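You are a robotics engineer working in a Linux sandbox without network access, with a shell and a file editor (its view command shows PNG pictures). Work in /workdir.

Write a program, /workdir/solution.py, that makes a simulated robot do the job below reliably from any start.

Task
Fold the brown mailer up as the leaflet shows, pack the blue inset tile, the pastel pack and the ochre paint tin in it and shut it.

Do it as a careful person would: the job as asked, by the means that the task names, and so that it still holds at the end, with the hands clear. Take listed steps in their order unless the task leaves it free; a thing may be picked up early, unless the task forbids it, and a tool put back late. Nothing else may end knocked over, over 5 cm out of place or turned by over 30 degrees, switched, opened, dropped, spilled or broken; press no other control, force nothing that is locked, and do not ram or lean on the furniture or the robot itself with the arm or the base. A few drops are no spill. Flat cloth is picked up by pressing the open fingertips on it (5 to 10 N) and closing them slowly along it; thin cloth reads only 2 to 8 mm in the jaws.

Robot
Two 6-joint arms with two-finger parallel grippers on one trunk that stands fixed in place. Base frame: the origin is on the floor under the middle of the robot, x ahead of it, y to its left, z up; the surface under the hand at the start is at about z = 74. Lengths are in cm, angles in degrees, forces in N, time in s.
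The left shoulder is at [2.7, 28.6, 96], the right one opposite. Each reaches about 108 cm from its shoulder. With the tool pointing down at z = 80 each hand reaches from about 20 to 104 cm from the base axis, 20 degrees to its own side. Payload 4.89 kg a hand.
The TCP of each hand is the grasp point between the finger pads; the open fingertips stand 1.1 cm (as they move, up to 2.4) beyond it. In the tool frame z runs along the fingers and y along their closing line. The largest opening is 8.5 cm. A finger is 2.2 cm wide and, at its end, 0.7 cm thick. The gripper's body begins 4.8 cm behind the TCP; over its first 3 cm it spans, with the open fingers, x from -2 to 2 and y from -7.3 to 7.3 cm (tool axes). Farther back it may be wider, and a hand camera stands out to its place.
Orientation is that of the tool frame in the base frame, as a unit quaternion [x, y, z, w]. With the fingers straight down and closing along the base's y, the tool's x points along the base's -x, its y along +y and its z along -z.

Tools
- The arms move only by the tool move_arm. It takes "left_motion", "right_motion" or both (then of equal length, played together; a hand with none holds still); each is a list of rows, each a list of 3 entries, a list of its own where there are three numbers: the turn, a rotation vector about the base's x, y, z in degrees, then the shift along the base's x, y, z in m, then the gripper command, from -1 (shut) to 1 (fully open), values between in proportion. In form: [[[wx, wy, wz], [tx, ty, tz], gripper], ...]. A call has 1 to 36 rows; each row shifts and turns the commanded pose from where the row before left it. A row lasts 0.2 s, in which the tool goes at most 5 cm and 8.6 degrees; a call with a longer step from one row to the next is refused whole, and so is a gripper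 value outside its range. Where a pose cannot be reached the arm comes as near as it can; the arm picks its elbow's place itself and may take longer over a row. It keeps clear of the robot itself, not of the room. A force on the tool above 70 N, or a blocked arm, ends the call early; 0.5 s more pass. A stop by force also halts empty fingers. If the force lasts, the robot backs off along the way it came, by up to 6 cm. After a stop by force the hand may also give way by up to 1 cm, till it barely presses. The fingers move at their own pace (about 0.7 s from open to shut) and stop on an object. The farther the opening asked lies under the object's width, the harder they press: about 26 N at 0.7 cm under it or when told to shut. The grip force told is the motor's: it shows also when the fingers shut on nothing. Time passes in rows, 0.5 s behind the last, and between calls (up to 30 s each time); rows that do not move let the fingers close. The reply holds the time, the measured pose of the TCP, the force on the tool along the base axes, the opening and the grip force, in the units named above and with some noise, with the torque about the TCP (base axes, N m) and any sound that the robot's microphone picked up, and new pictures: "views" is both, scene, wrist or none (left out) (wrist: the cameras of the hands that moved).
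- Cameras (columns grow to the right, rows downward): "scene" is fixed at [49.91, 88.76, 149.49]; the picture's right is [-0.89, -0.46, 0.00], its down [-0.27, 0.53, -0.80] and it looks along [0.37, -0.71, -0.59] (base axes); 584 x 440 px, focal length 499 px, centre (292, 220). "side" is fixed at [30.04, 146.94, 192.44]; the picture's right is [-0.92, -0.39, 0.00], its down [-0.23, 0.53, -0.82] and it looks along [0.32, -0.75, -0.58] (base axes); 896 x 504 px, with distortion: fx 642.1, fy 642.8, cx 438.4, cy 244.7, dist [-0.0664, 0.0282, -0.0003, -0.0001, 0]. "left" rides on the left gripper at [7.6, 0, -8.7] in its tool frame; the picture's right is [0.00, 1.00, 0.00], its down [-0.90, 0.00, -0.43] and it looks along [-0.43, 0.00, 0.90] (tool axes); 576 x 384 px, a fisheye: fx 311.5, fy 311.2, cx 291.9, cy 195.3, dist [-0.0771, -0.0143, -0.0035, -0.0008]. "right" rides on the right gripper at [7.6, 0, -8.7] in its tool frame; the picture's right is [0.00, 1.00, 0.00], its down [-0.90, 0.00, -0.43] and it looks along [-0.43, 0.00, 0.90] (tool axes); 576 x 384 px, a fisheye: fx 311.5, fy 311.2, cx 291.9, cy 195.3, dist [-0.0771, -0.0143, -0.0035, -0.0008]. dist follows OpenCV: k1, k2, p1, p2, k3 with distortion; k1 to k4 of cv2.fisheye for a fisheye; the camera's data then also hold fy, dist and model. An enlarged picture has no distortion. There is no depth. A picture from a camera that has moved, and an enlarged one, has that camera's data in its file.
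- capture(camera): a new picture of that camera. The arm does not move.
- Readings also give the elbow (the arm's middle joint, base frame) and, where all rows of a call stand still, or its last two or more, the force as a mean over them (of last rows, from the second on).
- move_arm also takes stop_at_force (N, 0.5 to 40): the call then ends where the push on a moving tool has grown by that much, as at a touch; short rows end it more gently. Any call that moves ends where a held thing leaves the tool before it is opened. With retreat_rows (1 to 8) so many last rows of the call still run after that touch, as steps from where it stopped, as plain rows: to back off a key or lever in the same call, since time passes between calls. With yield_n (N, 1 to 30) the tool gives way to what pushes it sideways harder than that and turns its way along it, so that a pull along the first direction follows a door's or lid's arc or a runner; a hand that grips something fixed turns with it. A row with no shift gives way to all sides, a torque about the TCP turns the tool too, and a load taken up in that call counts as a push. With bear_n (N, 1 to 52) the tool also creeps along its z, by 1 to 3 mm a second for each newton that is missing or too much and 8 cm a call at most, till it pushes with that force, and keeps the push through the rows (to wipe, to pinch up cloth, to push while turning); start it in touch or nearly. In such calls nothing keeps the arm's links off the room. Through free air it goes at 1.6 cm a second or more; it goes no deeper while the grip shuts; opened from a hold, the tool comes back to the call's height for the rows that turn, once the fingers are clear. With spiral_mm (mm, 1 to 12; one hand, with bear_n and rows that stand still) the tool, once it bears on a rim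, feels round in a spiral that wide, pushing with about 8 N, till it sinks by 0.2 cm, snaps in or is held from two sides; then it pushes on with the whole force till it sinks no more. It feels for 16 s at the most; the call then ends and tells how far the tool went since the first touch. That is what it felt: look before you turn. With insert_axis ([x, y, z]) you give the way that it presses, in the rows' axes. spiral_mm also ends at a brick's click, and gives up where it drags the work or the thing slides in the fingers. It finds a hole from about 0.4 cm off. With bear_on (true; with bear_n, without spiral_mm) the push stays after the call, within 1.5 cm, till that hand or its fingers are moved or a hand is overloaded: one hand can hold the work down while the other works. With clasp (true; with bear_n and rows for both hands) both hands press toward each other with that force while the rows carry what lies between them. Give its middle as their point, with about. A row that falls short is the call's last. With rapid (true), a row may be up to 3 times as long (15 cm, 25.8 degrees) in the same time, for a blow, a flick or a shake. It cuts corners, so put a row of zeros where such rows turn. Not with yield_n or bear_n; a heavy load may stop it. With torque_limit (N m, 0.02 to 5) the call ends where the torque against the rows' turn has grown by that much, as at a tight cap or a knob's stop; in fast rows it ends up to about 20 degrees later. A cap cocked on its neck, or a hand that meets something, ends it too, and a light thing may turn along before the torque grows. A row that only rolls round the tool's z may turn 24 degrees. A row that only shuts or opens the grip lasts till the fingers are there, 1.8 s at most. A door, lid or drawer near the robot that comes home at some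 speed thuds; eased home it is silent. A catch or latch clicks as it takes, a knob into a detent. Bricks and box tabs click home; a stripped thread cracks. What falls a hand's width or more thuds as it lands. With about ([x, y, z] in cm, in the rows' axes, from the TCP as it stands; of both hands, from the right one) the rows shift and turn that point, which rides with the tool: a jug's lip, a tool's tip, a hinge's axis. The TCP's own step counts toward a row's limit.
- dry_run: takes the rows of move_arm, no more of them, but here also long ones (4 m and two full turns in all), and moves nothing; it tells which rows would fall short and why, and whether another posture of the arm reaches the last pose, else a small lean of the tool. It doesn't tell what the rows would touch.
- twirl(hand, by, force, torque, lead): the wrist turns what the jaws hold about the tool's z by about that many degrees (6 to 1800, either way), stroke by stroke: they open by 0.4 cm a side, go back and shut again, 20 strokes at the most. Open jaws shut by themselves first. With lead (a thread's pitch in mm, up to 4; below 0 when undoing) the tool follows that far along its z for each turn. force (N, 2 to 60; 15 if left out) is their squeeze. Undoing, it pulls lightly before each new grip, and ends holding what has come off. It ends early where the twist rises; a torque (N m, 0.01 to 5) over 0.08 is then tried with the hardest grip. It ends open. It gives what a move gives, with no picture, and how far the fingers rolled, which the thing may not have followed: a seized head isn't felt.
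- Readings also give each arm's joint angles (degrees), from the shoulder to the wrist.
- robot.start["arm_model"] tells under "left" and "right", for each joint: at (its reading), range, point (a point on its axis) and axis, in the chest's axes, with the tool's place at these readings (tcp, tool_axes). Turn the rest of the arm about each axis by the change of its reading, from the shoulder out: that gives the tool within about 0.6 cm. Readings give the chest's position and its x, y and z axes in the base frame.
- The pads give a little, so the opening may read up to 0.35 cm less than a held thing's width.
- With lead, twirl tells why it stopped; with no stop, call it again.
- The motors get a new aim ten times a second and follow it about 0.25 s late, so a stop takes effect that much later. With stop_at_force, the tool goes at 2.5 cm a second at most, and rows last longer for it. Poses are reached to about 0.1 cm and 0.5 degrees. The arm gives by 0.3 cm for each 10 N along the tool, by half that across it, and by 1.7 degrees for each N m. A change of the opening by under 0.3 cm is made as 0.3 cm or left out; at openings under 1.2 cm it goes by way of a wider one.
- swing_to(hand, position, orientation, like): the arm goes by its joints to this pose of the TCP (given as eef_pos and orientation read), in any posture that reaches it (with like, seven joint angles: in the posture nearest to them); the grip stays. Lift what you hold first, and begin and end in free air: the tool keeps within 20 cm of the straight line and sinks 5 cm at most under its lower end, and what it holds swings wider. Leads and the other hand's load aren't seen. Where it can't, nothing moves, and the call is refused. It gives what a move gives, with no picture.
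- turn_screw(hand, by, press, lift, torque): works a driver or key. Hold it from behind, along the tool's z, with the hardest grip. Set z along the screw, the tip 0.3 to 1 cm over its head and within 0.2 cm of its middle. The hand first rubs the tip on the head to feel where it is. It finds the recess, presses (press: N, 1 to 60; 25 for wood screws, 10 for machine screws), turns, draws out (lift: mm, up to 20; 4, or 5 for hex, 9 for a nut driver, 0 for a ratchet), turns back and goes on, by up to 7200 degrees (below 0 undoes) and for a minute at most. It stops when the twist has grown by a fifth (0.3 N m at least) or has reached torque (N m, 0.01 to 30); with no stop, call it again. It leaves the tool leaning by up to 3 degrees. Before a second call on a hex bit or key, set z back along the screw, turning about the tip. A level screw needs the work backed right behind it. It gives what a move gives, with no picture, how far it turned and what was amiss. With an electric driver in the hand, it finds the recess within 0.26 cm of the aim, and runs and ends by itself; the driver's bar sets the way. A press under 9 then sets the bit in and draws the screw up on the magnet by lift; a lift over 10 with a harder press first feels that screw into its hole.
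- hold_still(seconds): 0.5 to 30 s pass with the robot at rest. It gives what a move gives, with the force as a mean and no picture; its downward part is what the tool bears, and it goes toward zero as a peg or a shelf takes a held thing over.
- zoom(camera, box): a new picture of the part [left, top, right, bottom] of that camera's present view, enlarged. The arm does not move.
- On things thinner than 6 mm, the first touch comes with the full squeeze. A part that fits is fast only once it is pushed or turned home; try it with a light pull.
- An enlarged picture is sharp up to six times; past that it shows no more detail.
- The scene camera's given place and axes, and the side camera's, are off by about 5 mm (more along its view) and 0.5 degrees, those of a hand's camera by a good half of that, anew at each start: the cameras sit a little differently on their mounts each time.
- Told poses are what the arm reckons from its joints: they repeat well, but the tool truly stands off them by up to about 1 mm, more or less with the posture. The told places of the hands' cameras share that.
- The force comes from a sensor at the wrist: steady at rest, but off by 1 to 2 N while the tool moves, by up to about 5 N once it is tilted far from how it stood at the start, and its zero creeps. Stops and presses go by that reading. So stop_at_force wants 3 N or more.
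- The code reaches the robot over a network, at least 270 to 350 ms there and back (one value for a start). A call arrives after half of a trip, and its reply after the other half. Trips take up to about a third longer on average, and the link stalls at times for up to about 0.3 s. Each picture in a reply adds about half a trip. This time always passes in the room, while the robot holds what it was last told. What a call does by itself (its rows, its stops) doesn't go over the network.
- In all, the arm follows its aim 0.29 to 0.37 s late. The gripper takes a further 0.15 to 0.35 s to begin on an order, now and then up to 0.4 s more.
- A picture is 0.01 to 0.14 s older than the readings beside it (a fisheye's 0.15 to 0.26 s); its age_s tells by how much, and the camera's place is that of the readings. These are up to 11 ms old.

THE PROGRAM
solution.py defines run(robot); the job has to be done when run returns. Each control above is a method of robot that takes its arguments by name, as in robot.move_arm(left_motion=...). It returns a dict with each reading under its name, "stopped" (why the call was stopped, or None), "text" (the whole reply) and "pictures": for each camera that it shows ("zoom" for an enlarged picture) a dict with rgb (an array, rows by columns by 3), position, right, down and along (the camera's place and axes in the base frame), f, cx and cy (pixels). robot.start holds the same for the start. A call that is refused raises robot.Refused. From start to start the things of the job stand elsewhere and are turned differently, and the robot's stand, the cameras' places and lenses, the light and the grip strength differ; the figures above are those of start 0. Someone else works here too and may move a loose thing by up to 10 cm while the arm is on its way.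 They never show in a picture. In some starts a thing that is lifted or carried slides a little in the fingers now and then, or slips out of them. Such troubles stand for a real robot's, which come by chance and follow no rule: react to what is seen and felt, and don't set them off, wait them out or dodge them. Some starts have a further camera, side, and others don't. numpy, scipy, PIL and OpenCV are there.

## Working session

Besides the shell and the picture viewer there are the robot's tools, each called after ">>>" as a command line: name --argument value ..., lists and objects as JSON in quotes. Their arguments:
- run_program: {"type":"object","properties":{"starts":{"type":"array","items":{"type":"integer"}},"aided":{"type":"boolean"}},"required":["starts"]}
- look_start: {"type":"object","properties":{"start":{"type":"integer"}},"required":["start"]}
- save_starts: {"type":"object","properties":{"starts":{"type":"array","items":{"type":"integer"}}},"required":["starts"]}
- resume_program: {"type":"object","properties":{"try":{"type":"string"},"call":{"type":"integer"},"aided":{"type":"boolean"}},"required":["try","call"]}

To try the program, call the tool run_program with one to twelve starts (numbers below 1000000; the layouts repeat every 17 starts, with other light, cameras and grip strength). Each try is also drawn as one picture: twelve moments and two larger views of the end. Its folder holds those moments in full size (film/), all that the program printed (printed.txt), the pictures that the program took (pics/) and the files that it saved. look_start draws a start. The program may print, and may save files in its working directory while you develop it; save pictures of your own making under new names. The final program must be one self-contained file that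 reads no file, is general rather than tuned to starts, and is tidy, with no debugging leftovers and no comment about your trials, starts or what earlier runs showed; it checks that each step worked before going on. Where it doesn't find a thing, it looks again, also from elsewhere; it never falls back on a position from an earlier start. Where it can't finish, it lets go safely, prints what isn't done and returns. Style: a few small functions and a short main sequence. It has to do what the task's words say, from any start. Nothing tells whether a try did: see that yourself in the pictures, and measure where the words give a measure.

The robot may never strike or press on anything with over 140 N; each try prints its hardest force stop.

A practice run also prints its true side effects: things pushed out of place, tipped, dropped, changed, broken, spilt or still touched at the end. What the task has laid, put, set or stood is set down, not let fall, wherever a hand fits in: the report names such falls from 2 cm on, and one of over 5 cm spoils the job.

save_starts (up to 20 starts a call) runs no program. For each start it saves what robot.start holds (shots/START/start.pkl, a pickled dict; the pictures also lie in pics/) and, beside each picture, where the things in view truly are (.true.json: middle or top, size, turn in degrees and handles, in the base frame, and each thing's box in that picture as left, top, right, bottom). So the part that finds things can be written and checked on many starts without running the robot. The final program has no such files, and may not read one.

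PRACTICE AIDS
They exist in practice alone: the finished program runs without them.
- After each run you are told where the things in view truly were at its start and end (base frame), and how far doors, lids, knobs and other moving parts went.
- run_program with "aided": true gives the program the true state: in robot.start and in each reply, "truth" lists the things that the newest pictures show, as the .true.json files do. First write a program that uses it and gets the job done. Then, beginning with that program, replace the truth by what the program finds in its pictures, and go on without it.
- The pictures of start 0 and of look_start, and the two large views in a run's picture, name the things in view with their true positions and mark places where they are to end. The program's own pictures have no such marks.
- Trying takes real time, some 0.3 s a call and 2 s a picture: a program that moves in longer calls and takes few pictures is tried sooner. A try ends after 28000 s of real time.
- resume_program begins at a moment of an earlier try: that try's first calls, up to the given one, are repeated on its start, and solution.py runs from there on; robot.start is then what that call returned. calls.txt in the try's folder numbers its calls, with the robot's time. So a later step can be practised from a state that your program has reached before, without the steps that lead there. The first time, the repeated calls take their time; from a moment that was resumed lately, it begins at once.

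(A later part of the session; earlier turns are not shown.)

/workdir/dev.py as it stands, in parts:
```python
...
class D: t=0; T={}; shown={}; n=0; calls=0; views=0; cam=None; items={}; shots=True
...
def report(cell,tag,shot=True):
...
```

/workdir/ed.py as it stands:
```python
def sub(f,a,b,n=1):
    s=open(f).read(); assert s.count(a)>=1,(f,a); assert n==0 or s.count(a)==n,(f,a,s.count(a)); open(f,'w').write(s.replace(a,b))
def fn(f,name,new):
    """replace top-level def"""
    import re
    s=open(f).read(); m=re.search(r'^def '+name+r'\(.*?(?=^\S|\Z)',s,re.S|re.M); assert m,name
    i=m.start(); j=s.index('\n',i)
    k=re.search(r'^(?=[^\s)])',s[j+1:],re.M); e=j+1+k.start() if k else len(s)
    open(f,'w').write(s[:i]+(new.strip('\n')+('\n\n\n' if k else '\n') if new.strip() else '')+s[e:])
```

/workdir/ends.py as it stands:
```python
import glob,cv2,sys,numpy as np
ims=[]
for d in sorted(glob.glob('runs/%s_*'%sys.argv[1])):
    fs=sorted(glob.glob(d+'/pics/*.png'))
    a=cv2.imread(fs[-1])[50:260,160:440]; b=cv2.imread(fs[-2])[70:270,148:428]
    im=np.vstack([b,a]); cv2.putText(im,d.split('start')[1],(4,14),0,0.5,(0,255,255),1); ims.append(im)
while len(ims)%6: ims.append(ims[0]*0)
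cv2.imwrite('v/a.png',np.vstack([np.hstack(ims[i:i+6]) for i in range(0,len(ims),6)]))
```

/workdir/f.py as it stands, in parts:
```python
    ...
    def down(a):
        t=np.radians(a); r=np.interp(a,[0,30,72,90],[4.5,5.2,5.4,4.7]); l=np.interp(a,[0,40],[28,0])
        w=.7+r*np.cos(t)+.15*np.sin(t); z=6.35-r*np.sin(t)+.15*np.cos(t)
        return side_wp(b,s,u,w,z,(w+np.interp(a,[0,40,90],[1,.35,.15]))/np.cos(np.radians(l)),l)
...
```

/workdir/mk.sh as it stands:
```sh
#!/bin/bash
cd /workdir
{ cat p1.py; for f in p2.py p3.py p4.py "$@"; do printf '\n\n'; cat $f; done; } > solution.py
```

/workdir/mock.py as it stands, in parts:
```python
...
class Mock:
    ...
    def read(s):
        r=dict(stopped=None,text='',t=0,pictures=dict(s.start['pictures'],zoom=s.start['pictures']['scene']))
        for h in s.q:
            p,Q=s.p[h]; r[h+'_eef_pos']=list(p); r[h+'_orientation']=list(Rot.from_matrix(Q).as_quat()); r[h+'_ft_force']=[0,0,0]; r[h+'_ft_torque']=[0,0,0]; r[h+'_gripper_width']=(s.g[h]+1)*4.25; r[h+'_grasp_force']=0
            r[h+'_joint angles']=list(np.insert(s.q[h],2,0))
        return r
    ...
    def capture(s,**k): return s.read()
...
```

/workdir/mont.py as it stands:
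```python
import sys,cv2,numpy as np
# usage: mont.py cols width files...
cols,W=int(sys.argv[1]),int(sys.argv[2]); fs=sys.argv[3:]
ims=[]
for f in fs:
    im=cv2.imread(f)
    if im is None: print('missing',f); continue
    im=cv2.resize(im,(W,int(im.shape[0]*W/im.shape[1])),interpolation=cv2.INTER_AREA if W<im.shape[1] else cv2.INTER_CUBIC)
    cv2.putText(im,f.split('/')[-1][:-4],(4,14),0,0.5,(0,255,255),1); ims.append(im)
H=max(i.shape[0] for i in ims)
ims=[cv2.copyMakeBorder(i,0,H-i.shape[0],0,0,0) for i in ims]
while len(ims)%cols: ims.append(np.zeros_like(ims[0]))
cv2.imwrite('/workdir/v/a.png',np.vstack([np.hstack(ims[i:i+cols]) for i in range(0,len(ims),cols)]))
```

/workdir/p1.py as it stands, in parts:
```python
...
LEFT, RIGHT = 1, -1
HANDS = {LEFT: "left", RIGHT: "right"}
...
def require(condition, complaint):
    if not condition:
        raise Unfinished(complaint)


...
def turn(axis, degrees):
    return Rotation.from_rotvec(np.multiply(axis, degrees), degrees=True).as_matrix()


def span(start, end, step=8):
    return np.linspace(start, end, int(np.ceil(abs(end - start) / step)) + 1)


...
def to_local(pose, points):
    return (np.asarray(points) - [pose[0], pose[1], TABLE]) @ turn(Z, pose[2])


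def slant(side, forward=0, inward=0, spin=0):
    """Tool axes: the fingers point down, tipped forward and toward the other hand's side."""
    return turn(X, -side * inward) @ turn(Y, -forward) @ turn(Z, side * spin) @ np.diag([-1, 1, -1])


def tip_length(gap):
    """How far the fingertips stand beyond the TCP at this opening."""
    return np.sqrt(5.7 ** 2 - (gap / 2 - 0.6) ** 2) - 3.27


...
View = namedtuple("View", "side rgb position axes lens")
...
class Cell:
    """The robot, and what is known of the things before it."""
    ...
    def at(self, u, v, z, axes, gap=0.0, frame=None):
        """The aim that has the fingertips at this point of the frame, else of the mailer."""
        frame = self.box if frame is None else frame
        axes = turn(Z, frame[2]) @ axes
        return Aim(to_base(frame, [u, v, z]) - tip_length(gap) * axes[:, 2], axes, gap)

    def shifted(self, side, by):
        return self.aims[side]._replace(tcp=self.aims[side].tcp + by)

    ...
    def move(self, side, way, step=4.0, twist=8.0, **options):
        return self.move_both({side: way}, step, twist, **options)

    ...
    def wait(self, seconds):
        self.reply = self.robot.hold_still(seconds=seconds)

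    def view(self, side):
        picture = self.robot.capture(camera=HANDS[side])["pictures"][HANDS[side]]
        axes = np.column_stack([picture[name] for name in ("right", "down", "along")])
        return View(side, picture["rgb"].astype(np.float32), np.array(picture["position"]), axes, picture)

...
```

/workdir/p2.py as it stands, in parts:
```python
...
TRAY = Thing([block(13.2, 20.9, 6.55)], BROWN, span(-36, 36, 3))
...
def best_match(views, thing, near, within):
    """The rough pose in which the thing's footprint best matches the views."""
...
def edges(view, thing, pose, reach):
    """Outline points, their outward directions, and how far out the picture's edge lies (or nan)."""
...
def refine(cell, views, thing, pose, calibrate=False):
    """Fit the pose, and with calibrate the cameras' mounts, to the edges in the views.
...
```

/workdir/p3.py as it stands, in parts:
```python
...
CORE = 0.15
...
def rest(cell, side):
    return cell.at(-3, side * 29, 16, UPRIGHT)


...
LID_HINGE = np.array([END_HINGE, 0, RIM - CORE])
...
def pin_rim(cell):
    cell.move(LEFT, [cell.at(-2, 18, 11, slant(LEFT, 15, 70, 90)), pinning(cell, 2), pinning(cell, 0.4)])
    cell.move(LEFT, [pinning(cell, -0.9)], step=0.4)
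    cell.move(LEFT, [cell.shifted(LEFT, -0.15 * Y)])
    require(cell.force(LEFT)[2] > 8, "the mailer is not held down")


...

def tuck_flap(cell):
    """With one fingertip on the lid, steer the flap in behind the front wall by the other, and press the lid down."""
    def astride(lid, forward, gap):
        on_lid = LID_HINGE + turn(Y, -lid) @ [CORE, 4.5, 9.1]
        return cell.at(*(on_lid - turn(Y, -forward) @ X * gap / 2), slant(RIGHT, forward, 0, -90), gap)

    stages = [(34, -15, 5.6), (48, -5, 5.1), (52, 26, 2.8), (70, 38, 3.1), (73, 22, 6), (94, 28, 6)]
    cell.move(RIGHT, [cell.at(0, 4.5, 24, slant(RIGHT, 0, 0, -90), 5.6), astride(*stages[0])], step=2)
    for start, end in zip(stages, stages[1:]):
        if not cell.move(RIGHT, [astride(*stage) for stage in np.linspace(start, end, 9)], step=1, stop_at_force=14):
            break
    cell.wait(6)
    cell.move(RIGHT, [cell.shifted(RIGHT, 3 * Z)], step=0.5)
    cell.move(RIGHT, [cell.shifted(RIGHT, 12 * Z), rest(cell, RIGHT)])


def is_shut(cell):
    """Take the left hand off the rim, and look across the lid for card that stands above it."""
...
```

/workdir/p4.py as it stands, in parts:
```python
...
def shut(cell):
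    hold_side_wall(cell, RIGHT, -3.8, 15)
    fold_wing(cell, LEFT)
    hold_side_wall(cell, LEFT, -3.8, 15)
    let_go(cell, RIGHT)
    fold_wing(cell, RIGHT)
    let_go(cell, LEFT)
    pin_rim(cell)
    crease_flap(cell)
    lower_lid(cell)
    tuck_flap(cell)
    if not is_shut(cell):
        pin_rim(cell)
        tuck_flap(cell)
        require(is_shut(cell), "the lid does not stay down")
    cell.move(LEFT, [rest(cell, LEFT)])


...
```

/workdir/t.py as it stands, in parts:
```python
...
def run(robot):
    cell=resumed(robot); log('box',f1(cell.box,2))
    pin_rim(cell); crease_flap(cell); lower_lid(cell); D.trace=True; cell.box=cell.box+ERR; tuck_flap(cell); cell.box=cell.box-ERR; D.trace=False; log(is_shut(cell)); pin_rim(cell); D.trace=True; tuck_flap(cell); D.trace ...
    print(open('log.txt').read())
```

View /workdir/v/a.png

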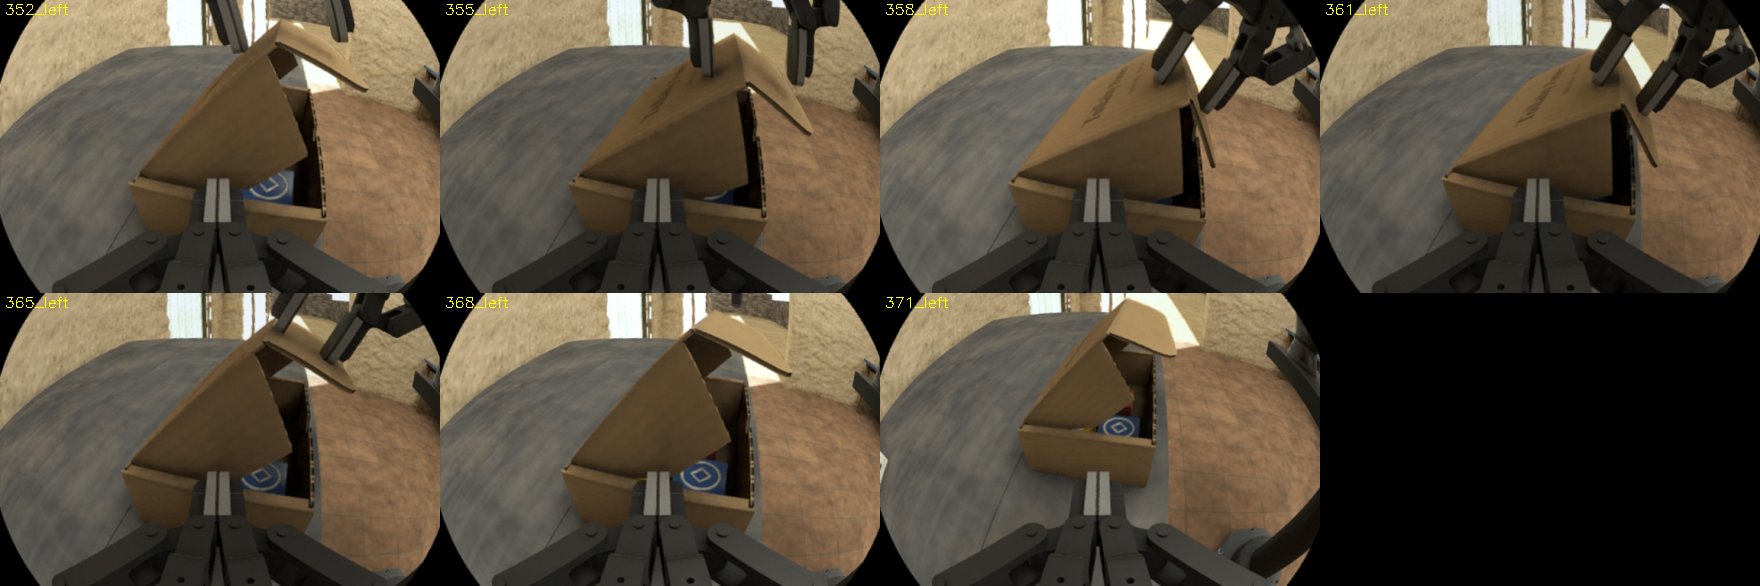

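```bash
cd /workdir; for f in runs/04[2-7]_*/log.txt; do grep -A4 "left the tool" $f | grep -v '^    !' | grep -v '^--' | head -0; awk '/left the tool/{p=$0; f=1; next} f&&/^[0-9]/{print $2; f=0}' $f; done | sort | uniq -c; ls -d runs/04[2-7]_*/log.txt | wc -l
cat > reloc_test.py <<'E'
import glob,json,sys,numpy as np,cv2
exec(open('p1.py').read()+open('p2.py').read()+open('p3.py').read())
def load(f):
    j=json.load(open(f[:-4]+'.json')); rgb=cv2.imread(f)[...,::-1].astype(np.float32)
    return View(LEFT,rgb,np.array(j['position']),np.column_stack([j[k] for k in('right','down','along')]),j)
class C:
    mounts={s:np.zeros(6) for s in HANDS}; gains={s:np.ones(3,np.float32) for s in HANDS}; corrected=Cell.corrected
for f,true in (('runs/057_start52308/pics/371_left.png',(68.1,-4.5,0)),('runs/049_start52308/pics/360_left.png',None),('runs/049_start52309/pics/355_left.png',None),(sorted(glob.glob('runs/056*/pics/*_left.png'))[-1],(67.5,-4.1,0))):
    v=load(f)
    ax=turn(Z,10)@slant(LEFT,0,70,90); rel=np.array([-2,17,10])-tip_length(0)*ax[:,2]+ax@[7.6,0,-8.7]
    h=np.degrees(np.arctan2(*v.axes[[1,0],0])-np.arctan2(*ax[[1,0],1])); h=(h+180)%360-180
    box=np.array([*(v.position-turn(Z,h)@rel)[:2],h]); p=box; o=[]
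    for k in range(3):
        p,s=refine(C(),[v],TRAY,p); o+=[np.round(p,1),round(s,2)]
    print(f[5:20],np.round(box,1),*o,true, best_match([v],TRAY,box,6))
E
python3 reloc_test.py
```

```text
      8 roll_sideL
      4 roll_sideR
      2 set_downR
21
057_start52308/ [67.4 -3.9  0. ] [68.1 -3.9 -1.2] 0.42 [68.1 -3.9 -1.5] 0.46 [68.1 -3.9 -1.6] 0.48 (68.1, -4.5, 0) (array([68.8,  0.4,  0. ]), np.float32(0.63965046))
049_start52308/ [67.6 -4.   0.3] [68.1 -4.1  7. ] 0.1 [68.1 -4.1  7. ] 0.1 [68.1 -4.1  7.1] 0.1 None (array([70.8,  0.8,  9. ]), np.float32(0.68006647))
049_start52309/ [67.4 -4.5  0.7] [69.  -4.7  7.1] 0.62 [69.  -4.7  7.1] 0.63 [69.  -4.7  7.1] 0.62 None (array([68.8, -0.4,  3. ]), np.float32(0.60463214))
056_start52308/ [67.5 -4.   0.2] [67.3 -3.6  0.4] 0.39 [67.3 -3.5  0.4] 0.41 [67.3 -3.5  0.4] 0.42 (67.5, -4.1, 0) (array([68. , -2.4,  0. ]), np.float32(0.55931616))
```

```bash
cd /workdir && cat > reloc_test.py <<'E'
import glob,json,sys,pickle,numpy as np,cv2
exec(open('p1.py').read()+open('p2.py').read()+open('p3.py').read())
class C:
    corrected=Cell.corrected
ims=[]
for d in sorted(glob.glob('runs/04[4-7]_*')):
    fs=sorted(glob.glob(d+'/view*.pkl'))
    if not fs: continue
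    cam,p,T,box,mounts,gains=pickle.load(open(fs[-1],'rb'))
    v=View(LEFT,p['rgb'].astype(np.float32),np.array(p['position']),np.column_stack([p[k] for k in('right','down','along')]),p)
    c=C(); c.mounts=mounts; c.gains=gains
    if 'box' not in T: continue
    tb=np.array([*T['box']['centre'][:2],T['box']['yaw']+90])
    q,s=refine(c,[v],TRAY,box+[0.5,0.5,2])
    pts,out,gap=edges(c.corrected(v),TRAY,tb,0.8); l=to_local(tb,pts)
    sel=dict(bottom=(l[:,2]<.01)&(l[:,1]>10.4),back=(l[:,0]>6.5)&(l[:,2]>6.5),front=(l[:,0]<-6.5),far=l[:,1]<-10.4,bv=(l[:,0]>6.5)&(l[:,1]>10.4))
    print(d[5:],np.round(box-tb,1),np.round(q-tb,1),round(s,2),{k:round(float(np.nanmedian(gap[m])),2) for k,m in sel.items()})
E
python3 reloc_test.py 2>/dev/null
```

```text
044_start11 [0.1 0.1 0.5] [-0.1 -0.2  0.2] 0.58 {'bottom': -0.2, 'back': -0.14, 'front': -0.02, 'far': 0.1, 'bv': -0.08}
044_start13 [0.1 0.2 0.3] [-0.1 -0.1  0.1] 0.67 {'bottom': -0.17, 'back': -0.17, 'front': 0.07, 'far': 0.04, 'bv': -0.05}
044_start14 [0.2 0.4 0.5] [-0.2 -0.3  0.1] 0.66 {'bottom': -0.23, 'back': -0.17, 'front': 0.1, 'far': 0.16, 'bv': -0.15}
044_start6 [0.  0.4 0.1] [ 0.1 -0.2  0.2] 0.81 {'bottom': -0.23, 'back': -0.14, 'front': -0.29, 'far': 0.13, 'bv': -0.05}
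044_start7 [ 0.1  0.  -0.1] [-0.2 -0.4 -0.3] 0.63 {'bottom': -0.35, 'back': -0.17, 'front': -0.0, 'far': 0.22, 'bv': -0.17}
044_start9 [0.1 0.4 0.4] [-0.2 -0.2 -0.1] 0.59 {'bottom': -0.2, 'back': -0.17, 'front': 0.04, 'far': 0.13, 'bv': -0.05}
045_start1001 [0.2 0.3 0. ] [-0.2 -0.1 -0.6] 0.6 {'bottom': -0.11, 'back': -0.23, 'front': 0.01, 'far': 0.04, 'bv': -0.08}
045_start1004 [-0.   0.3 -0.3] [-0.1 -0.1 -0.5] 0.65 {'bottom': -0.14, 'back': -0.11, 'front': -0.11, 'far': 0.13, 'bv': 0.01}
045_start1019 [0.  0.1 0.5] [-0.2 -0.3  0.1] 0.59 {'bottom': -0.3, 'back': -0.23, 'front': 0.09, 'far': 0.16, 'bv': -0.23}
045_start15 [-0.   0.2 -0.1] [-0.2 -0.1 -0.6] 0.63 {'bottom': -0.14, 'back': -0.17, 'front': -0.08, 'far': 0.07, 'bv': -0.02}
045_start16 [-0.1  0.3  0.1] [-0.2 -0.2 -0.3] 0.64 {'bottom': -0.18, 'back': -0.2, 'front': 0.06, 'far': 0.07, 'bv': -0.09}
045_start20011 [ 0.1  0.2 -0.2] [-0.2 -0.3 -0.4] 0.62 {'bottom': -0.23, 'back': -0.17, 'front': -0.02, 'far': 0.22, 'bv': -0.08}
045_start5003 [ 0.2  0.1 -0. ] [-0.1 -0.  -0.4] 0.62 {'bottom': -0.05, 'back': -0.11, 'front': -0.14, 'far': 0.03, 'bv': 0.1}
045_start777777 [-0.1  0.1 -0.4] [-0.3 -0.3 -0.7] 0.58 {'bottom': -0.41, 'back': -0.29, 'front': 0.06, 'far': 0.1, 'bv': -0.23}
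047_start30105 [-0.   0.1 -0.2] [-0.2 -0.1 -0.7] 0.65 {'bottom': -0.14, 'back': -0.2, 'front': -0.0, 'far': 0.04, 'bv': -0.02}
047_start30109 [0.  0.1 0.3] [-0.1 -0.3 -0. ] 0.64 {'bottom': -0.24, 'back': -0.11, 'front': -0.03, 'far': 0.15, 'bv': -0.05}
047_start30110 [ 0.2  0.2 -0.3] [-0.1 -0.3 -0. ] 0.7 {'bottom': -0.32, 'back': -0.2, 'front': -0.29, 'far': 0.18, 'bv': -0.17}
```

```bash
cd /workdir && python3 - <<'E'
from ed import *
fn('p3.py','tuck_flap','''def tuck_flap(cell):
    """With one fingertip on the lid, steer the flap in behind the front wall by the other, and press the lid down."""
    def astride(lid, forward, gap):
        on_lid = LID_HINGE + turn(Y, -lid) @ [CORE, 4.5, 9.1]
        return cell.at(*(on_lid - turn(Y, -forward) @ X * gap / 2), slant(RIGHT, forward, 0, -90), gap)

    stages = [(34, -15, 5.6), (48, -5, 5.1), (52, 26, 2.8), (70, 38, 3.1), (73, 22, 6)]
    cell.move(RIGHT, [cell.at(0, 4.5, 24, slant(RIGHT, 0, 0, -90), 5.6), astride(*stages[0])], step=2)
    for start, end in zip(stages, stages[1:]):
        cell.move(RIGHT, [astride(*stage) for stage in np.linspace(start, end, 9)], step=1)
    cell.move(RIGHT, [astride(lid, 28, 6) for lid in span(76, 94, 2)], stop_at_force=14)
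    cell.wait(6)
    cell.move(RIGHT, [cell.shifted(RIGHT, 3 * Z)], step=0.5)
    cell.move(RIGHT, [cell.shifted(RIGHT, 12 * Z), rest(cell, RIGHT)])
''')
sub('p4.py','''    if not is_shut(cell):
        pin_rim(cell)
''','''    if not is_shut(cell):
        cell.box, share = refine(cell, [cell.view(LEFT)], TRAY, cell.box)
        require(share > 0.3, "the mailer has slid away")
        pin_rim(cell)
''')
E
cat > t2.py <<'E'
D.shots=False; D.k=0
_tf=tuck_flap
def tuck_flap(cell):
    e=np.array([-1.7,0,0])*(D.k==0); D.k+=1
    cell.box=cell.box+e; _tf(cell); cell.box=cell.box-e
    cell.robot.capture(camera='scene'); report(cell,'tucked')
E
./mk.sh dev.py t2.py
```

```text
(no output)
```

>>> run_program --starts '[52308,52309,52313]' --aided true

```text
start 52308: the program ran to its end; ended at 832 s after 325 calls; force stops 0; side effects: none; picture: runs/058_start52308/film.png
truly, at the start (base frame, cm): brown mailer middle [74.4, -7.4, 74.1], turned -67.0 degrees; blue inset tile middle [75.7, 29.7, 74.8], turned -78.0 degrees; brown mailer inside top [74.8, -7.2, 74.3], turned -67.0 degrees; pastel pack middle [68.9, -33.5, 74.8], turned 30.0 degrees; ochre paint tin middle [95.7, -24.7, 74.8], turned -65.0 degrees; brown mailer left inner wall middle [66.5, 11.5, 74.1], turned to 0.0 degrees (shut 90.0, open 0.0); brown mailer left front ear middle [60.7, 0.9, 74.1], turned to -0.0 degrees (shut 90.0, open 0.0); brown mailer left wall top middle [67.8, 8.3, 74.1], turned to 0.0 degrees (shut 90.0, open 0.0); brown mailer left outer wall middle [69.2, 5.1, 74.1], turned to 0.0 degrees (shut 90.0, open 0.0); brown mailer right front ear middle [70.7, -22.9, 74.1], turned to -0.0 degrees (shut 90.0, open 0.0); brown mailer left back ear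 middle [78.1, 8.1, 74.1], turned to 0.0 degrees (shut 90.0, open 0.0); brown mailer front wall middle [65.6, -11.0, 74.1], turned to 0.0 degrees (shut 90.0, open 0.0); brown mailer right wall top middle [81.0, -23.0, 74.1], turned to 0.0 degrees (shut 90.0, open 0.0); brown mailer right outer wall middle [79.6, -19.8, 74.1], turned to 0.0 degrees (shut 90.0, open 0.0); brown mailer right inner wall middle [82.3, -26.2, 74.1], turned to 0.0 degrees (shut 90.0, open 0.0); brown mailer back wall middle [83.2, -3.7, 74.1], turned to -0.0 degrees (shut 90.0, open 0.0)
truly, at the end (base frame, cm): brown mailer middle [67.7, -4.6, 74.1], turned -88.0 degrees; blue inset tile middle [65.0, -1.7, 75.1], turned -87.0 degrees; brown mailer inside top [68.1, -4.6, 74.3], turned -88.0 degrees; pastel pack middle [68.1, -8.1, 75.1], turned 3.0 degrees; ochre paint tin middle [70.3, -1.6, 75.1], turned -77.0 degrees; brown mailer left wall top middle [67.3, 5.4, 80.4], turned to 92.2 degrees (shut 90.0, open 0.0); brown mailer right wall top middle [68.1, -14.6, 80.4], turned to 91.7 degrees (shut 90.0, open 0.0); brown mailer left outer wall middle [67.3, 5.7, 77.3], turned to 89.6 degrees (shut 90.0, open 0.0); brown mailer left front ear middle [63.7, 5.2, 77.2], turned to 89.6 degrees (shut 90.0, open 0.0); brown mailer right outer wall middle [68.1, -15.0, 77.3], turned to 89.6 degrees (shut 90.0, open 0.0); brown mailer right front ear middle [64.6, -14.8, 77.2], turned to 89.6 degrees (shut 90.0, open 0.0); brown mailer left inner wall middle [67.3, 5.0, 77.3], turned to 87.2 degrees (shut 90.0, open 0.0); brown mailer left lid wing middle [67.4, 4.4, 77.9], turned to 93.4 degrees (shut 90.0, open 0.0); brown mailer right inner wall middle [68.1, -14.3, 77.3], turned to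 87.7 degrees (shut 90.0, open 0.0); brown mailer left back ear middle [70.8, 5.5, 77.1], turned to 89.6 degrees (shut 90.0, open 0.0); brown mailer right lid wing middle [68.1, -13.6, 77.9], turned to 94.6 degrees (shut 90.0, open 0.0)
truly, parts that move: brown mailer left inner wall turns from 90 (shut) to 0 (open) degrees: 0 at the start, 0 to 109.6 on the way, 87.2 at the end; brown mailer left front ear turns from 90 (shut) to 0 (open) degrees: -0 at the start, -4.8 to 155.9 on the way, 89.6 at the end; brown mailer left wall top turns from 90 (shut) to 0 (open) degrees: 0 at the start, -0.1 to 99.5 on the way, 92.2 at the end; brown mailer left outer wall turns from 90 (shut) to 0 (open) degrees: 0 at the start, 0 to 90.4 on the way, 89.6 at the end; brown mailer right front ear turns from 90 (shut) to 0 (open) degrees: -0 at the start, -4.8 to 161.8 on the way, 89.6 at the end; brown mailer left back ear turns from 90 (shut) to 0 (open) degrees: 0 at the start, -29.2 to 148.9 on the way, 89.6 at the end; brown mailer front wall turns from 90 (shut) to 0 (open) degrees: 0 at the start, 0 to 137.1 on the way, 89.8 at the end; brown mailer right wall top turns from 90 (shut) to 0 (open) degrees: 0 at the start, -0.2 to 99.2 on the way, 91.7 at the end

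start 52309: the program ran to its end; ended at 834 s after 329 calls; force stops 0; side effects: none; picture: runs/058_start52309/film.png
truly, at the start (base frame, cm): brown mailer middle [70.6, 3.4, 74.1], turned -101.0 degrees; blue inset tile middle [83.0, 28.3, 74.8], turned -108.0 degrees; brown mailer inside top [71.0, 3.3, 74.3], turned -101.0 degrees; pastel pack middle [67.7, -28.0, 74.8], turned 19.0 degrees; ochre paint tin middle [76.9, -32.4, 74.8], turned -62.0 degrees; brown mailer right front ear middle [59.0, -7.5, 74.1], turned to -0.0 degrees (shut 90.0, open 0.0); brown mailer right inner wall middle [66.8, -16.7, 74.1], turned to 0.0 degrees (shut 90.0, open 0.0); brown mailer right wall top middle [67.5, -13.3, 74.1], turned to 0.0 degrees (shut 90.0, open 0.0); brown mailer right outer wall middle [68.1, -9.9, 74.1], turned to 0.0 degrees (shut 90.0, open 0.0); brown mailer left inner wall middle [74.4, 23.4, 74.1], turned to 0.0 degrees (shut 90.0, open 0.0); brown mailer left front ear middle [63.7, 17.8, 74.1], turned to -0.0 degrees (shut 90.0, open 0.0); brown mailer left wall top middle [73.8, 20.1, 74.1], turned to 0.0 degrees (shut 90.0, open 0.0); brown mailer left outer wall middle [73.1, 16.6, 74.1], turned to 0.0 degrees (shut 90.0, open 0.0); brown mailer right back ear middle [77.5, -11.0, 74.1], turned to 0.0 degrees (shut 90.0, open 0.0); brown mailer front wall middle [61.3, 5.1, 74.1], turned to 0.0 degrees (shut 90.0, open 0.0); brown mailer left back ear middle [82.3, 14.3, 74.1], turned to 0.0 degrees (shut 90.0, open 0.0)
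truly, at the end (base frame, cm): brown mailer middle [67.5, -4.7, 74.1], turned -89.0 degrees; blue inset tile middle [64.7, -1.7, 75.1], turned -89.0 degrees; brown mailer inside top [67.9, -4.6, 74.3], turned -89.0 degrees; pastel pack middle [68.0, -8.1, 75.1], turned 1.0 degrees; ochre paint tin middle [70.6, -1.6, 75.1], turned -78.0 degrees; brown mailer left wall top middle [67.3, 5.4, 80.5], turned to 87.0 degrees (shut 90.0, open 0.0); brown mailer right wall top middle [67.6, -14.7, 80.5], turned to 87.7 degrees (shut 90.0, open 0.0); brown mailer right outer wall middle [67.6, -15.0, 77.3], turned to 89.6 degrees (shut 90.0, open 0.0); brown mailer left outer wall middle [67.3, 5.7, 77.3], turned to 89.6 degrees (shut 90.0, open 0.0); brown mailer right front ear middle [64.1, -14.7, 77.2], turned to 89.6 degrees (shut 90.0, open 0.0); brown mailer left front ear middle [63.8, 5.3, 77.2], turned to 89.8 degrees (shut 90.0, open 0.0); brown mailer right inner wall middle [67.6, -14.3, 77.4], turned to 91.7 degrees (shut 90.0, open 0.0); brown mailer left inner wall middle [67.4, 5.0, 77.4], turned to 92.3 degrees (shut 90.0, open 0.0); brown mailer left lid wing middle [67.4, 4.4, 77.9], turned to 93.0 degrees (shut 90.0, open 0.0); brown mailer right lid wing middle [67.7, -13.7, 77.9], turned to 94.6 degrees (shut 90.0, open 0.0); brown mailer left back ear middle [70.8, 5.4, 77.1], turned to 89.6 degrees (shut 90.0, open 0.0)
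truly, parts that move: brown mailer right front ear turns from 90 (shut) to 0 (open) degrees: -0 at the start, -8 to 155.8 on the way, 89.6 at the end; brown mailer right inner wall turns from 90 (shut) to 0 (open) degrees: 0 at the start, 0 to 110.5 on the way, 91.7 at the end; brown mailer right wall top turns from 90 (shut) to 0 (open) degrees: 0 at the start, -0.1 to 99.5 on the way, 87.7 at the end; brown mailer right outer wall turns from 90 (shut) to 0 (open) degrees: 0 at the start, 0 to 90.4 on the way, 89.6 at the end; brown mailer left inner wall turns from 90 (shut) to 0 (open) degrees: 0 at the start, 0 to 109.3 on the way, 92.3 at the end; brown mailer left front ear turns from 90 (shut) to 0 (open) degrees: -0 at the start, -8 to 163.1 on the way, 89.8 at the end; brown mailer left wall top turns from 90 (shut) to 0 (open) degrees: 0 at the start, -0.2 to 99.2 on the way, 87 at the end; brown mailer left outer wall turns from 90 (shut) to 0 (open) degrees: 0 at the start, 0 to 90.4 on the way, 89.6 at the end

start 52313: the program ran to its end; ended at 832 s after 328 calls; force stops 0; side effects: none; picture: runs/058_start52313/film.png
truly, at the start (base frame, cm): brown mailer middle [72.4, -5.1, 74.1], turned -118.0 degrees; blue inset tile middle [69.0, 34.3, 74.8], turned -54.0 degrees; brown mailer inside top [72.8, -5.3, 74.3], turned -118.0 degrees; pastel pack middle [74.9, -29.6, 74.8], turned 2.0 degrees; ochre paint tin middle [78.8, -36.8, 74.8], turned -93.0 degrees; brown mailer left front ear middle [70.2, 10.7, 74.1], turned to -0.0 degrees (shut 90.0, open 0.0); brown mailer left inner wall middle [82.1, 12.9, 74.1], turned to 0.0 degrees (shut 90.0, open 0.0); brown mailer left wall top middle [80.5, 9.9, 74.1],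 turned to 0.0 degrees (shut 90.0, open 0.0); brown mailer left outer wall middle [78.8, 6.8, 74.1], turned to 0.0 degrees (shut 90.0, open 0.0); brown mailer right inner wall middle [62.8, -23.1, 74.1], turned to 0.0 degrees (shut 90.0, open 0.0); brown mailer right wall top middle [64.4, -20.1, 74.1], turned to 0.0 degrees (shut 90.0, open 0.0); brown mailer front wall middle [64.0, -0.6, 74.1], turned to 0.0 degrees (shut 90.0, open 0.0); brown mailer right outer wall middle [66.0, -17.0, 74.1], turned to 0.0 degrees (shut 90.0, open 0.0); brown mailer left back ear middle [86.8, 1.8, 74.1], turned to 0.0 degrees (shut 90.0, open 0.0); brown mailer right front ear middle [58.0, -12.0, 74.1], turned to -0.0 degrees (shut 90.0, open 0.0); brown mailer right back ear middle [74.6, -20.9, 74.1], turned to 0.0 degrees (shut 90.0, open 0.0)
truly, at the end (base frame, cm): brown mailer middle [68.2, -4.4, 74.1], turned -92.0 degrees; blue inset tile middle [65.9, -1.4, 75.1], turned -2.0 degrees; brown mailer inside top [68.6, -4.5, 74.3], turned -92.0 degrees; pastel pack middle [68.5, -7.8, 75.1], turned -1.0 degrees; ochre paint tin middle [71.5, -1.7, 75.1], turned -104.0 degrees; brown mailer left wall top middle [68.5, 5.6, 80.4], turned to 90.5 degrees (shut 90.0, open 0.0); brown mailer right wall top middle [68.0, -14.5, 80.4], turned to 90.9 degrees (shut 90.0, open 0.0); brown mailer left outer wall middle [68.5, 5.9, 77.3], turned to 89.6 degrees (shut 90.0, open 0.0); brown mailer right outer wall middle [67.9, -14.8, 77.3], turned to 89.6 degrees (shut 90.0, open 0.0); brown mailer left front ear middle [65.0, 5.7, 77.2], turned to 89.8 degrees (shut 90.0, open 0.0); brown mailer right front ear middle [64.4, -14.4, 77.2], turned to 89.6 degrees (shut 90.0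, open 0.0); brown mailer left inner wall middle [68.5, 5.2, 77.3], turned to 88.9 degrees (shut 90.0, open 0.0); brown mailer left lid wing middle [68.5, 4.6, 77.9], turned to 94.1 degrees (shut 90.0, open 0.0); brown mailer right inner wall middle [68.0, -14.1, 77.3], turned to 88.5 degrees (shut 90.0, open 0.0); brown mailer right lid wing middle [68.0, -13.5, 77.9], turned to 94.3 degrees (shut 90.0, open 0.0); brown mailer left back ear middle [72.0, 5.5, 77.1], turned to 89.6 degrees (shut 90.0, open 0.0)
truly, parts that move: brown mailer left front ear turns from 90 (shut) to 0 (open) degrees: -0 at the start, -9.7 to 165.5 on the way, 89.8 at the end; brown mailer left inner wall turns from 90 (shut) to 0 (open) degrees: 0 at the start, 0 to 107.8 on the way, 88.9 at the end; brown mailer left wall top turns from 90 (shut) to 0 (open) degrees: 0 at the start, -0.2 to 98.8 on the way, 90.5 at the end; brown mailer left outer wall turns from 90 (shut) to 0 (open) degrees: 0 at the start, 0 to 90.6 on the way, 89.6 at the end; brown mailer right inner wall turns from 90 (shut) to 0 (open) degrees: 0 at the start, 0 to 109.6 on the way, 88.5 at the end; brown mailer right wall top turns from 90 (shut) to 0 (open) degrees: 0 at the start, -0.2 to 99.5 on the way, 90.9 at the end; brown mailer front wall turns from 90 (shut) to 0 (open) degrees: 0 at the start, 0 to 139.5 on the way, 89.8 at the end; brown mailer right outer wall turns from 90 (shut) to 0 (open) degrees: 0 at the start, 0 to 90.4 on the way, 89.6 at the end
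```

```bash
cd /workdir && for d in runs/058_*; do echo $d; sed -n '/pin_rim/,$p' $d/log.txt | cut -c1-170; done; python3 ends.py 058; python3 - <<'E'
import glob,subprocess
fs=[]
for d in sorted(glob.glob('/workdir/runs/058_*')):
    l=sorted(glob.glob(d+'/pics/*_left.png')); fs+=[l[-3],l[-1]]
subprocess.run(['python3','mont.py','6','300']+fs)
E
```

```text
runs/058_start52308
280 pin_rim  tL=89 err[-0.1 -0.2 -0.5]
    TF^115
289 crease_flap  LID=-8 TF=68 err[-0.1 -0.3 -0.5] tinin[2.8 2.9 1.1]e[-0.2 -0.6] packin[0.3 -3.5 1.1]e[-0.1 -0.4] tilein[-2.6 3 1.1]e[-0.2 -0.4]
293 lower_lid  LID=42 err[-0.1 -0.3 -0.5]
    !296 stopped in row 9 (right hand): the held thing left the tool; the commanded pose is now the measured one
    !300 stopped in row 10 (right hand): the force on the tool changed by as much as was asked; the commanded pose now 
303 tuck_flap  LID=54 TF=58 err[1.7 -0.4 -0.5]
304 tucked  err[0 -0.3 -0.5]
FAIL is_shut returned False
307 is_shut  err[0 -0.3 -0.5]
311 pin_rim  iL=88 tL=93 err[0.3 0.2 0.1]
320 tuck_flap  LID=92 TF=88 err[0.3 0.2 0.1]
321 tucked  err[0.3 0.2 0.1]
324 is_shut  err[0.3 0.2 0.1]
box [67.4 -4.8 1.9] mounts [0.45 -0.39 -0.16 0.19 0.01 0.15] [-0.06 0.21 -0.16 -0.08 -0.41 0.17] t 831.6
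runs/058_start52309
285 pin_rim  err[-0.1 0 0.5]
    TF^115
294 crease_flap  B=91 LID=-8 TF=68 err[0 -0.2 0.5] tinin[3.2 2.9 1.1]e[-0.2 -0.3] packin[0.3 -3.5 1.1]e[-0.2 -0.2]
298 lower_lid  LID=42 err[-0.1 -0.2 0.5]
    !304 stopped in row 10 (right hand): the force on the tool changed by as much as was asked; the commanded pose now 
307 tuck_flap  LID=54 TF=59 err[1.6 -0.2 0.5]
308 tucked  err[-0.1 -0.2 0.5]
FAIL is_shut returned False
311 is_shut  err[-0.1 -0.2 0.5]
315 pin_rim  err[0.2 0.1 0.7]
324 tuck_flap  LID=92 TF=88 err[0.3 0 0.7]
325 tucked  err[0.3 0 0.7]
328 is_shut  err[0.3 0 0.7]
box [67.2 -4.7 0.3] mounts [0.06 0.23 0.19 -0 0.08 0.14] [0.15 0 0.18 -0.15 0.12 0.02] t 834.2
runs/058_start52313
284 pin_rim  tL=90 err[0.1 0.1 -0.2]
    TF^114
293 crease_flap  B=91 LID=-8 TF=67 err[0.1 -0 -0.2]
297 lower_lid  LID=42 err[0.1 -0 -0.2]
306 tuck_flap  LID=54 TF=58 err[1.8 0 -0.2]
307 tucked  err[0.1 -0 -0.2]
FAIL is_shut returned False
310 is_shut  err[0.1 -0 -0.2]
314 pin_rim  err[0.1 0.2 0.3]
323 tuck_flap  LID=92 TF=88 err[0.1 0.2 0.3]
324 tucked  err[0.1 0.2 0.3]
327 is_shut  tR=91 err[0.1 0.2 0.3]
box [68.1 -4.6 -2.3] mounts [-0.04 -0.21 -0.24 0.22 -0.29 0.21] [0.31 0.16 0.61 0.02 -0.01 -0.01] t 832.1
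```

View /workdir/v/a.png

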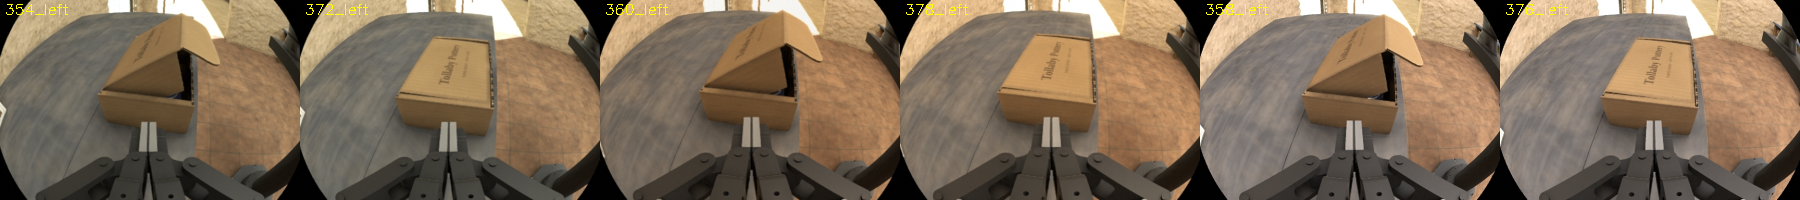

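```bash
cd /workdir && ./mk.sh && cp solution.py old/good_059.py && python3 -m pyflakes solution.py; wc -l solution.py; awk 'length>120' solution.py
```

```text
967 solution.py
python3.13: No module named pyflakes
```

>>> run_program --starts '[60401,60402,60403,60404,60405,60406,60407,60408,60409,60410,60411,60412]'

```text
start 60401: the program ran to its end; ended at 788 s after 309 calls; force stops 0; side effects: none; picture: runs/059_start60401/film.png
truly, at the start (base frame, cm): brown mailer middle [70.6, 3.4, 74.1], turned -101.0 degrees; blue inset tile middle [83.0, 28.3, 74.8], turned -108.0 degrees; brown mailer inside top [71.0, 3.3, 74.3], turned -101.0 degrees; pastel pack middle [67.7, -28.0, 74.8], turned 19.0 degrees; ochre paint tin middle [76.9, -32.4, 74.8], turned -62.0 degrees; brown mailer left front ear middle [63.7, 17.8, 74.1], turned to -0.0 degrees (shut 90.0, open 0.0); brown mailer front wall middle [61.3, 5.1, 74.1], turned to 0.0 degrees (shut 90.0, open 0.0); brown mailer left outer wall middle [73.1, 16.6, 74.1], turned to 0.0 degrees (shut 90.0, open 0.0); brown mailer left wall top middle [73.8, 20.1, 74.1], turned to 0.0 degrees (shut 90.0, open 0.0); brown mailer left inner wall middle [74.4, 23.4, 74.1], turned to 0.0 degrees (shut 90.0, open 0.0); brown mailer right front ear middle [59.0, -7.5, 74.1], turned to -0.0 degrees (shut 90.0, open 0.0); brown mailer right inner wall middle [66.8, -16.7, 74.1], turned to 0.0 degrees (shut 90.0, open 0.0); brown mailer right wall top middle [67.5, -13.3, 74.1], turned to 0.0 degrees (shut 90.0, open 0.0); brown mailer left back ear middle [82.3, 14.3, 74.1], turned to 0.0 degrees (shut 90.0, open 0.0); brown mailer right outer wall middle [68.1, -9.9, 74.1], turned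 to 0.0 degrees (shut 90.0, open 0.0); brown mailer back wall middle [80.0, 1.6, 74.1], turned to -0.0 degrees (shut 90.0, open 0.0)
truly, at the end (base frame, cm): brown mailer middle [67.9, -4.6, 74.1], turned -90.0 degrees; blue inset tile middle [65.2, -1.7, 75.1], turned -90.0 degrees; brown mailer inside top [68.3, -4.6, 74.3], turned -90.0 degrees; pastel pack middle [68.3, -8.0, 75.1], turned 0.0 degrees; ochre paint tin middle [71.0, -1.6, 75.1], turned -77.0 degrees; brown mailer right wall top middle [67.9, -14.7, 80.5], turned to 88.7 degrees (shut 90.0, open 0.0); brown mailer left wall top middle [67.9, 5.4, 80.5], turned to 88.1 degrees (shut 90.0, open 0.0); brown mailer right outer wall middle [67.9, -15.0, 77.3], turned to 89.6 degrees (shut 90.0, open 0.0); brown mailer right front ear middle [64.4, -14.7, 77.2], turned to 89.6 degrees (shut 90.0, open 0.0); brown mailer left outer wall middle [67.9, 5.7, 77.3], turned to 89.6 degrees (shut 90.0, open 0.0); brown mailer right inner wall middle [67.9, -14.3, 77.4], turned to 90.7 degrees (shut 90.0, open 0.0); brown mailer left front ear middle [64.3, 5.3, 77.2], turned to 89.8 degrees (shut 90.0, open 0.0); brown mailer right lid wing middle [68.0, -13.6, 77.9], turned to 95.3 degrees (shut 90.0, open 0.0); brown mailer left inner wall middle [67.9, 5.0, 77.4], turned to 91.3 degrees (shut 90.0, open 0.0); brown mailer right back ear middle [71.4, -14.6, 77.1], turned to 89.6 degrees (shut 90.0, open 0.0); brown mailer left lid wing middle [67.9, 4.3, 77.9], turned to 95.1 degrees (shut 90.0, open 0.0)
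truly, parts that move: brown mailer left front ear turns from 90 (shut) to 0 (open) degrees: -0 at the start, -8.6 to 165.2 on the way, 89.8 at the end; brown mailer front wall turns from 90 (shut) to 0 (open) degrees: 0 at the start, 0 to 139 on the way, 89.4 at the end; brown mailer left outer wall turns from 90 (shut) to 0 (open) degrees: 0 at the start, 0 to 90.4 on the way, 89.6 at the end; brown mailer left wall top turns from 90 (shut) to 0 (open) degrees: 0 at the start, -0.2 to 99.1 on the way, 88.1 at the end; brown mailer left inner wall turns from 90 (shut) to 0 (open) degrees: 0 at the start, 0 to 104.7 on the way, 91.3 at the end; brown mailer right front ear turns from 90 (shut) to 0 (open) degrees: -0 at the start, -8.6 to 156.4 on the way, 89.6 at the end; brown mailer right inner wall turns from 90 (shut) to 0 (open) degrees: 0 at the start, 0 to 109.2 on the way, 90.7 at the end; brown mailer right wall top turns from 90 (shut) to 0 (open) degrees: 0 at the start, -0.1 to 99.4 on the way, 88.7 at the end

start 60402: the program ran to its end; ended at 774 s after 300 calls; force stops 0; side effects: none; picture: runs/059_start60402/film.png
truly, at the start (base frame, cm): brown mailer middle [71.3, -2.1, 74.1], turned -100.0 degrees; blue inset tile middle [80.7, 33.3, 74.8], turned -80.0 degrees; brown mailer inside top [71.7, -2.1, 74.3], turned -100.0 degrees; pastel pack middle [71.0, -30.7, 74.8], turned -12.0 degrees; ochre paint tin middle [91.3, -25.0, 74.8], turned -102.0 degrees; brown mailer left inner wall middle [74.7, 18.1, 74.1], turned to 0.0 degrees (shut 90.0, open 0.0); brown mailer right inner wall middle [67.8, -22.2, 74.1], turned to 0.0 degrees (shut 90.0, open 0.0); brown mailer left wall top middle [74.1, 14.7, 74.1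], turned to 0.0 degrees (shut 90.0, open 0.0); brown mailer left front ear middle [64.1, 12.2, 74.1], turned to -0.0 degrees (shut 90.0, open 0.0); brown mailer right wall top middle [68.4, -18.8, 74.1], turned to 0.0 degrees (shut 90.0, open 0.0); brown mailer left outer wall middle [73.5, 11.2, 74.1], turned to 0.0 degrees (shut 90.0, open 0.0); brown mailer right outer wall middle [69.0, -15.4, 74.1], turned to 0.0 degrees (shut 90.0, open 0.0); brown mailer right back ear middle [78.4, -16.3, 74.1], turned to 0.0 degrees (shut 90.0, open 0.0); brown mailer right front ear middle [59.8, -13.2, 74.1], turned to -0.0 degrees (shut 90.0, open 0.0); brown mailer left back ear middle [82.7, 9.0, 74.1], turned to 0.0 degrees (shut 90.0, open 0.0); brown mailer front wall middle [61.9, -0.5, 74.1], turned to 0.0 degrees (shut 90.0, open 0.0)
truly, at the end (base frame, cm): brown mailer middle [67.9, -4.2, 74.1], turned -91.0 degrees; blue inset tile middle [65.2, -1.1, 75.1], turned -90.0 degrees; brown mailer inside top [68.3, -4.3, 74.3], turned -91.0 degrees; pastel pack middle [68.3, -7.4, 75.1], turned -1.0 degrees; ochre paint tin middle [70.8, -1.2, 75.1], turned -119.0 degrees; brown mailer right wall top middle [67.7, -14.3, 80.5], turned to 88.5 degrees (shut 90.0, open 0.0); brown mailer left wall top middle [68.0, 5.8, 80.4], turned to 91.8 degrees (shut 90.0, open 0.0); brown mailer right outer wall middle [67.7, -14.6, 77.3], turned to 89.6 degrees (shut 90.0, open 0.0); brown mailer left outer wall middle [68.0, 6.1, 77.3], turned to 89.6 degrees (shut 90.0, open 0.0); brown mailer right front ear middle [64.2, -14.2, 77.2], turned to 89.6 degrees (shut 90.0, open 0.0); brown mailer left front ear middle [64.5, 5.8, 77.2], turned to 89.6 degrees (shut 90.0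, open 0.0); brown mailer right inner wall middle [67.7, -13.9, 77.4], turned to 90.8 degrees (shut 90.0, open 0.0); brown mailer right lid wing middle [67.7, -13.3, 77.9], turned to 92.6 degrees (shut 90.0, open 0.0); brown mailer left inner wall middle [68.0, 5.4, 77.3], turned to 87.6 degrees (shut 90.0, open 0.0); brown mailer left lid wing middle [68.0, 4.8, 77.9], turned to 92.9 degrees (shut 90.0, open 0.0); brown mailer right back ear middle [71.2, -14.3, 77.1], turned to 89.6 degrees (shut 90.0, open 0.0)
truly, parts that move: brown mailer left inner wall turns from 90 (shut) to 0 (open) degrees: 0 at the start, 0 to 104.4 on the way, 87.6 at the end; brown mailer right inner wall turns from 90 (shut) to 0 (open) degrees: 0 at the start, 0 to 109.4 on the way, 90.8 at the end; brown mailer left wall top turns from 90 (shut) to 0 (open) degrees: 0 at the start, -0.2 to 99.2 on the way, 91.8 at the end; brown mailer left front ear turns from 90 (shut) to 0 (open) degrees: -0 at the start, -9 to 164.8 on the way, 89.6 at the end; brown mailer right wall top turns from 90 (shut) to 0 (open) degrees: 0 at the start, -0.2 to 99.3 on the way, 88.5 at the end; brown mailer left outer wall turns from 90 (shut) to 0 (open) degrees: 0 at the start, 0 to 90.4 on the way, 89.6 at the end; brown mailer right outer wall turns from 90 (shut) to 0 (open) degrees: 0 at the start, 0 to 90.4 on the way, 89.6 at the end; brown mailer right back ear turns from 90 (shut) to 0 (open) degrees: 0 at the start, -50.4 to 149.2 on the way, 89.6 at the end

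start 60403: the program ran to its end; ended at 767 s after 300 calls; force stops 0; side effects: none; picture: runs/059_start60403/film.png
truly, at the start (base frame, cm): brown mailer middle [72.3, -1.5, 74.1], turned -114.0 degrees; blue inset tile middle [65.0, 21.6, 74.8], turned -93.0 degrees; brown mailer inside top [72.6, -1.6, 74.3], turned -114.0 degrees; pastel pack middle [73.8, -38.6, 74.8], turned -32.0 degrees; ochre paint tin middle [83.9, -31.4, 74.8], turned -53.0 degrees; brown mailer front wall middle [63.6, 2.4, 74.1], turned to 0.0 degrees (shut 90.0, open 0.0); brown mailer left front ear middle [68.9, 14.1, 74.1], turned to -0.0 degrees (shut 90.0, open 0.0); brown mailer right inner wall middle [64.0, -20.1, 74.1], turned to 0.0 degrees (shut 90.0, open 0.0); brown mailer right front ear middle [58.5, -9.4, 74.1], turned to -0.0 degrees (shut 90.0, open 0.0); brown mailer right wall top middle [65.4, -17.0, 74.1], turned to 0.0 degrees (shut 90.0, open 0.0); brown mailer left outer wall middle [77.8, 10.9, 74.1], turned to 0.0 degrees (shut 90.0, open 0.0); brown mailer right back ear middle [75.7, -17.1, 74.1], turned to 0.0 degrees (shut 90.0, open 0.0); brown mailer left wall top middle [79.2, 14.0, 74.1], turned to 0.0 degrees (shut 90.0, open 0.0); brown mailer right outer wall middle [66.8, -13.8, 74.1], turned to 0.0 degrees (shut 90.0, open 0.0); brown mailer right lid wing middle [85.0, -19.8, 74.1], turned to 0.0 degrees (shut 90.0, open 0.0); brown mailer left inner wall middle [80.6, 17.2, 74.1], turned to 0.0 degrees (shut 90.0, open 0.0)
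truly, at the end (base frame, cm): brown mailer middle [67.7, -4.6, 74.1], turned -91.0 degrees; blue inset tile middle [65.1, -1.5, 75.1], turned -90.0 degrees; brown mailer inside top [68.1, -4.6, 74.3], turned -91.0 degrees; pastel pack middle [67.9, -7.9, 75.1], turned 0.0 degrees; ochre paint tin middle [70.5, -1.6, 75.1], turned -69.0 degrees; brown mailer right wall top middle [67.6, -14.7, 80.5], turned to 88.4 degrees (shut 90.0, open 0.0); brown mailer left wall top middle [67.8, 5.4, 80.5], turned to 87.3 degrees (shut 90.0, open 0.0); brown mailer right outer wall middle [67.6, -15.0, 77.3], turned to 89.6 degrees (shut 90.0, open 0.0); brown mailer right front ear middle [64.0, -14.6, 77.2], turned to 89.6 degrees (shut 90.0, open 0.0); brown mailer right inner wall middle [67.6, -14.3, 77.4], turned to 90.9 degrees (shut 90.0, open 0.0); brown mailer left outer wall middle [67.8, 5.7, 77.3], turned to 89.6 degrees (shut 90.0, open 0.0); brown mailer left front ear middle [64.2, 5.4, 77.2], turned to 89.8 degrees (shut 90.0, open 0.0); brown mailer right lid wing middle [67.6, -13.6, 77.9], turned to 94.9 degrees (shut 90.0, open 0.0); brown mailer right back ear middle [71.1, -14.7, 77.1], turned to 89.6 degrees (shut 90.0, open 0.0); brown mailer left inner wall middle [67.8, 5.0, 77.4], turned to 92.1 degrees (shut 90.0, open 0.0); brown mailer left lid wing middle [67.8, 4.4, 77.9], turned to 93.2 degrees (shut 90.0, open 0.0)
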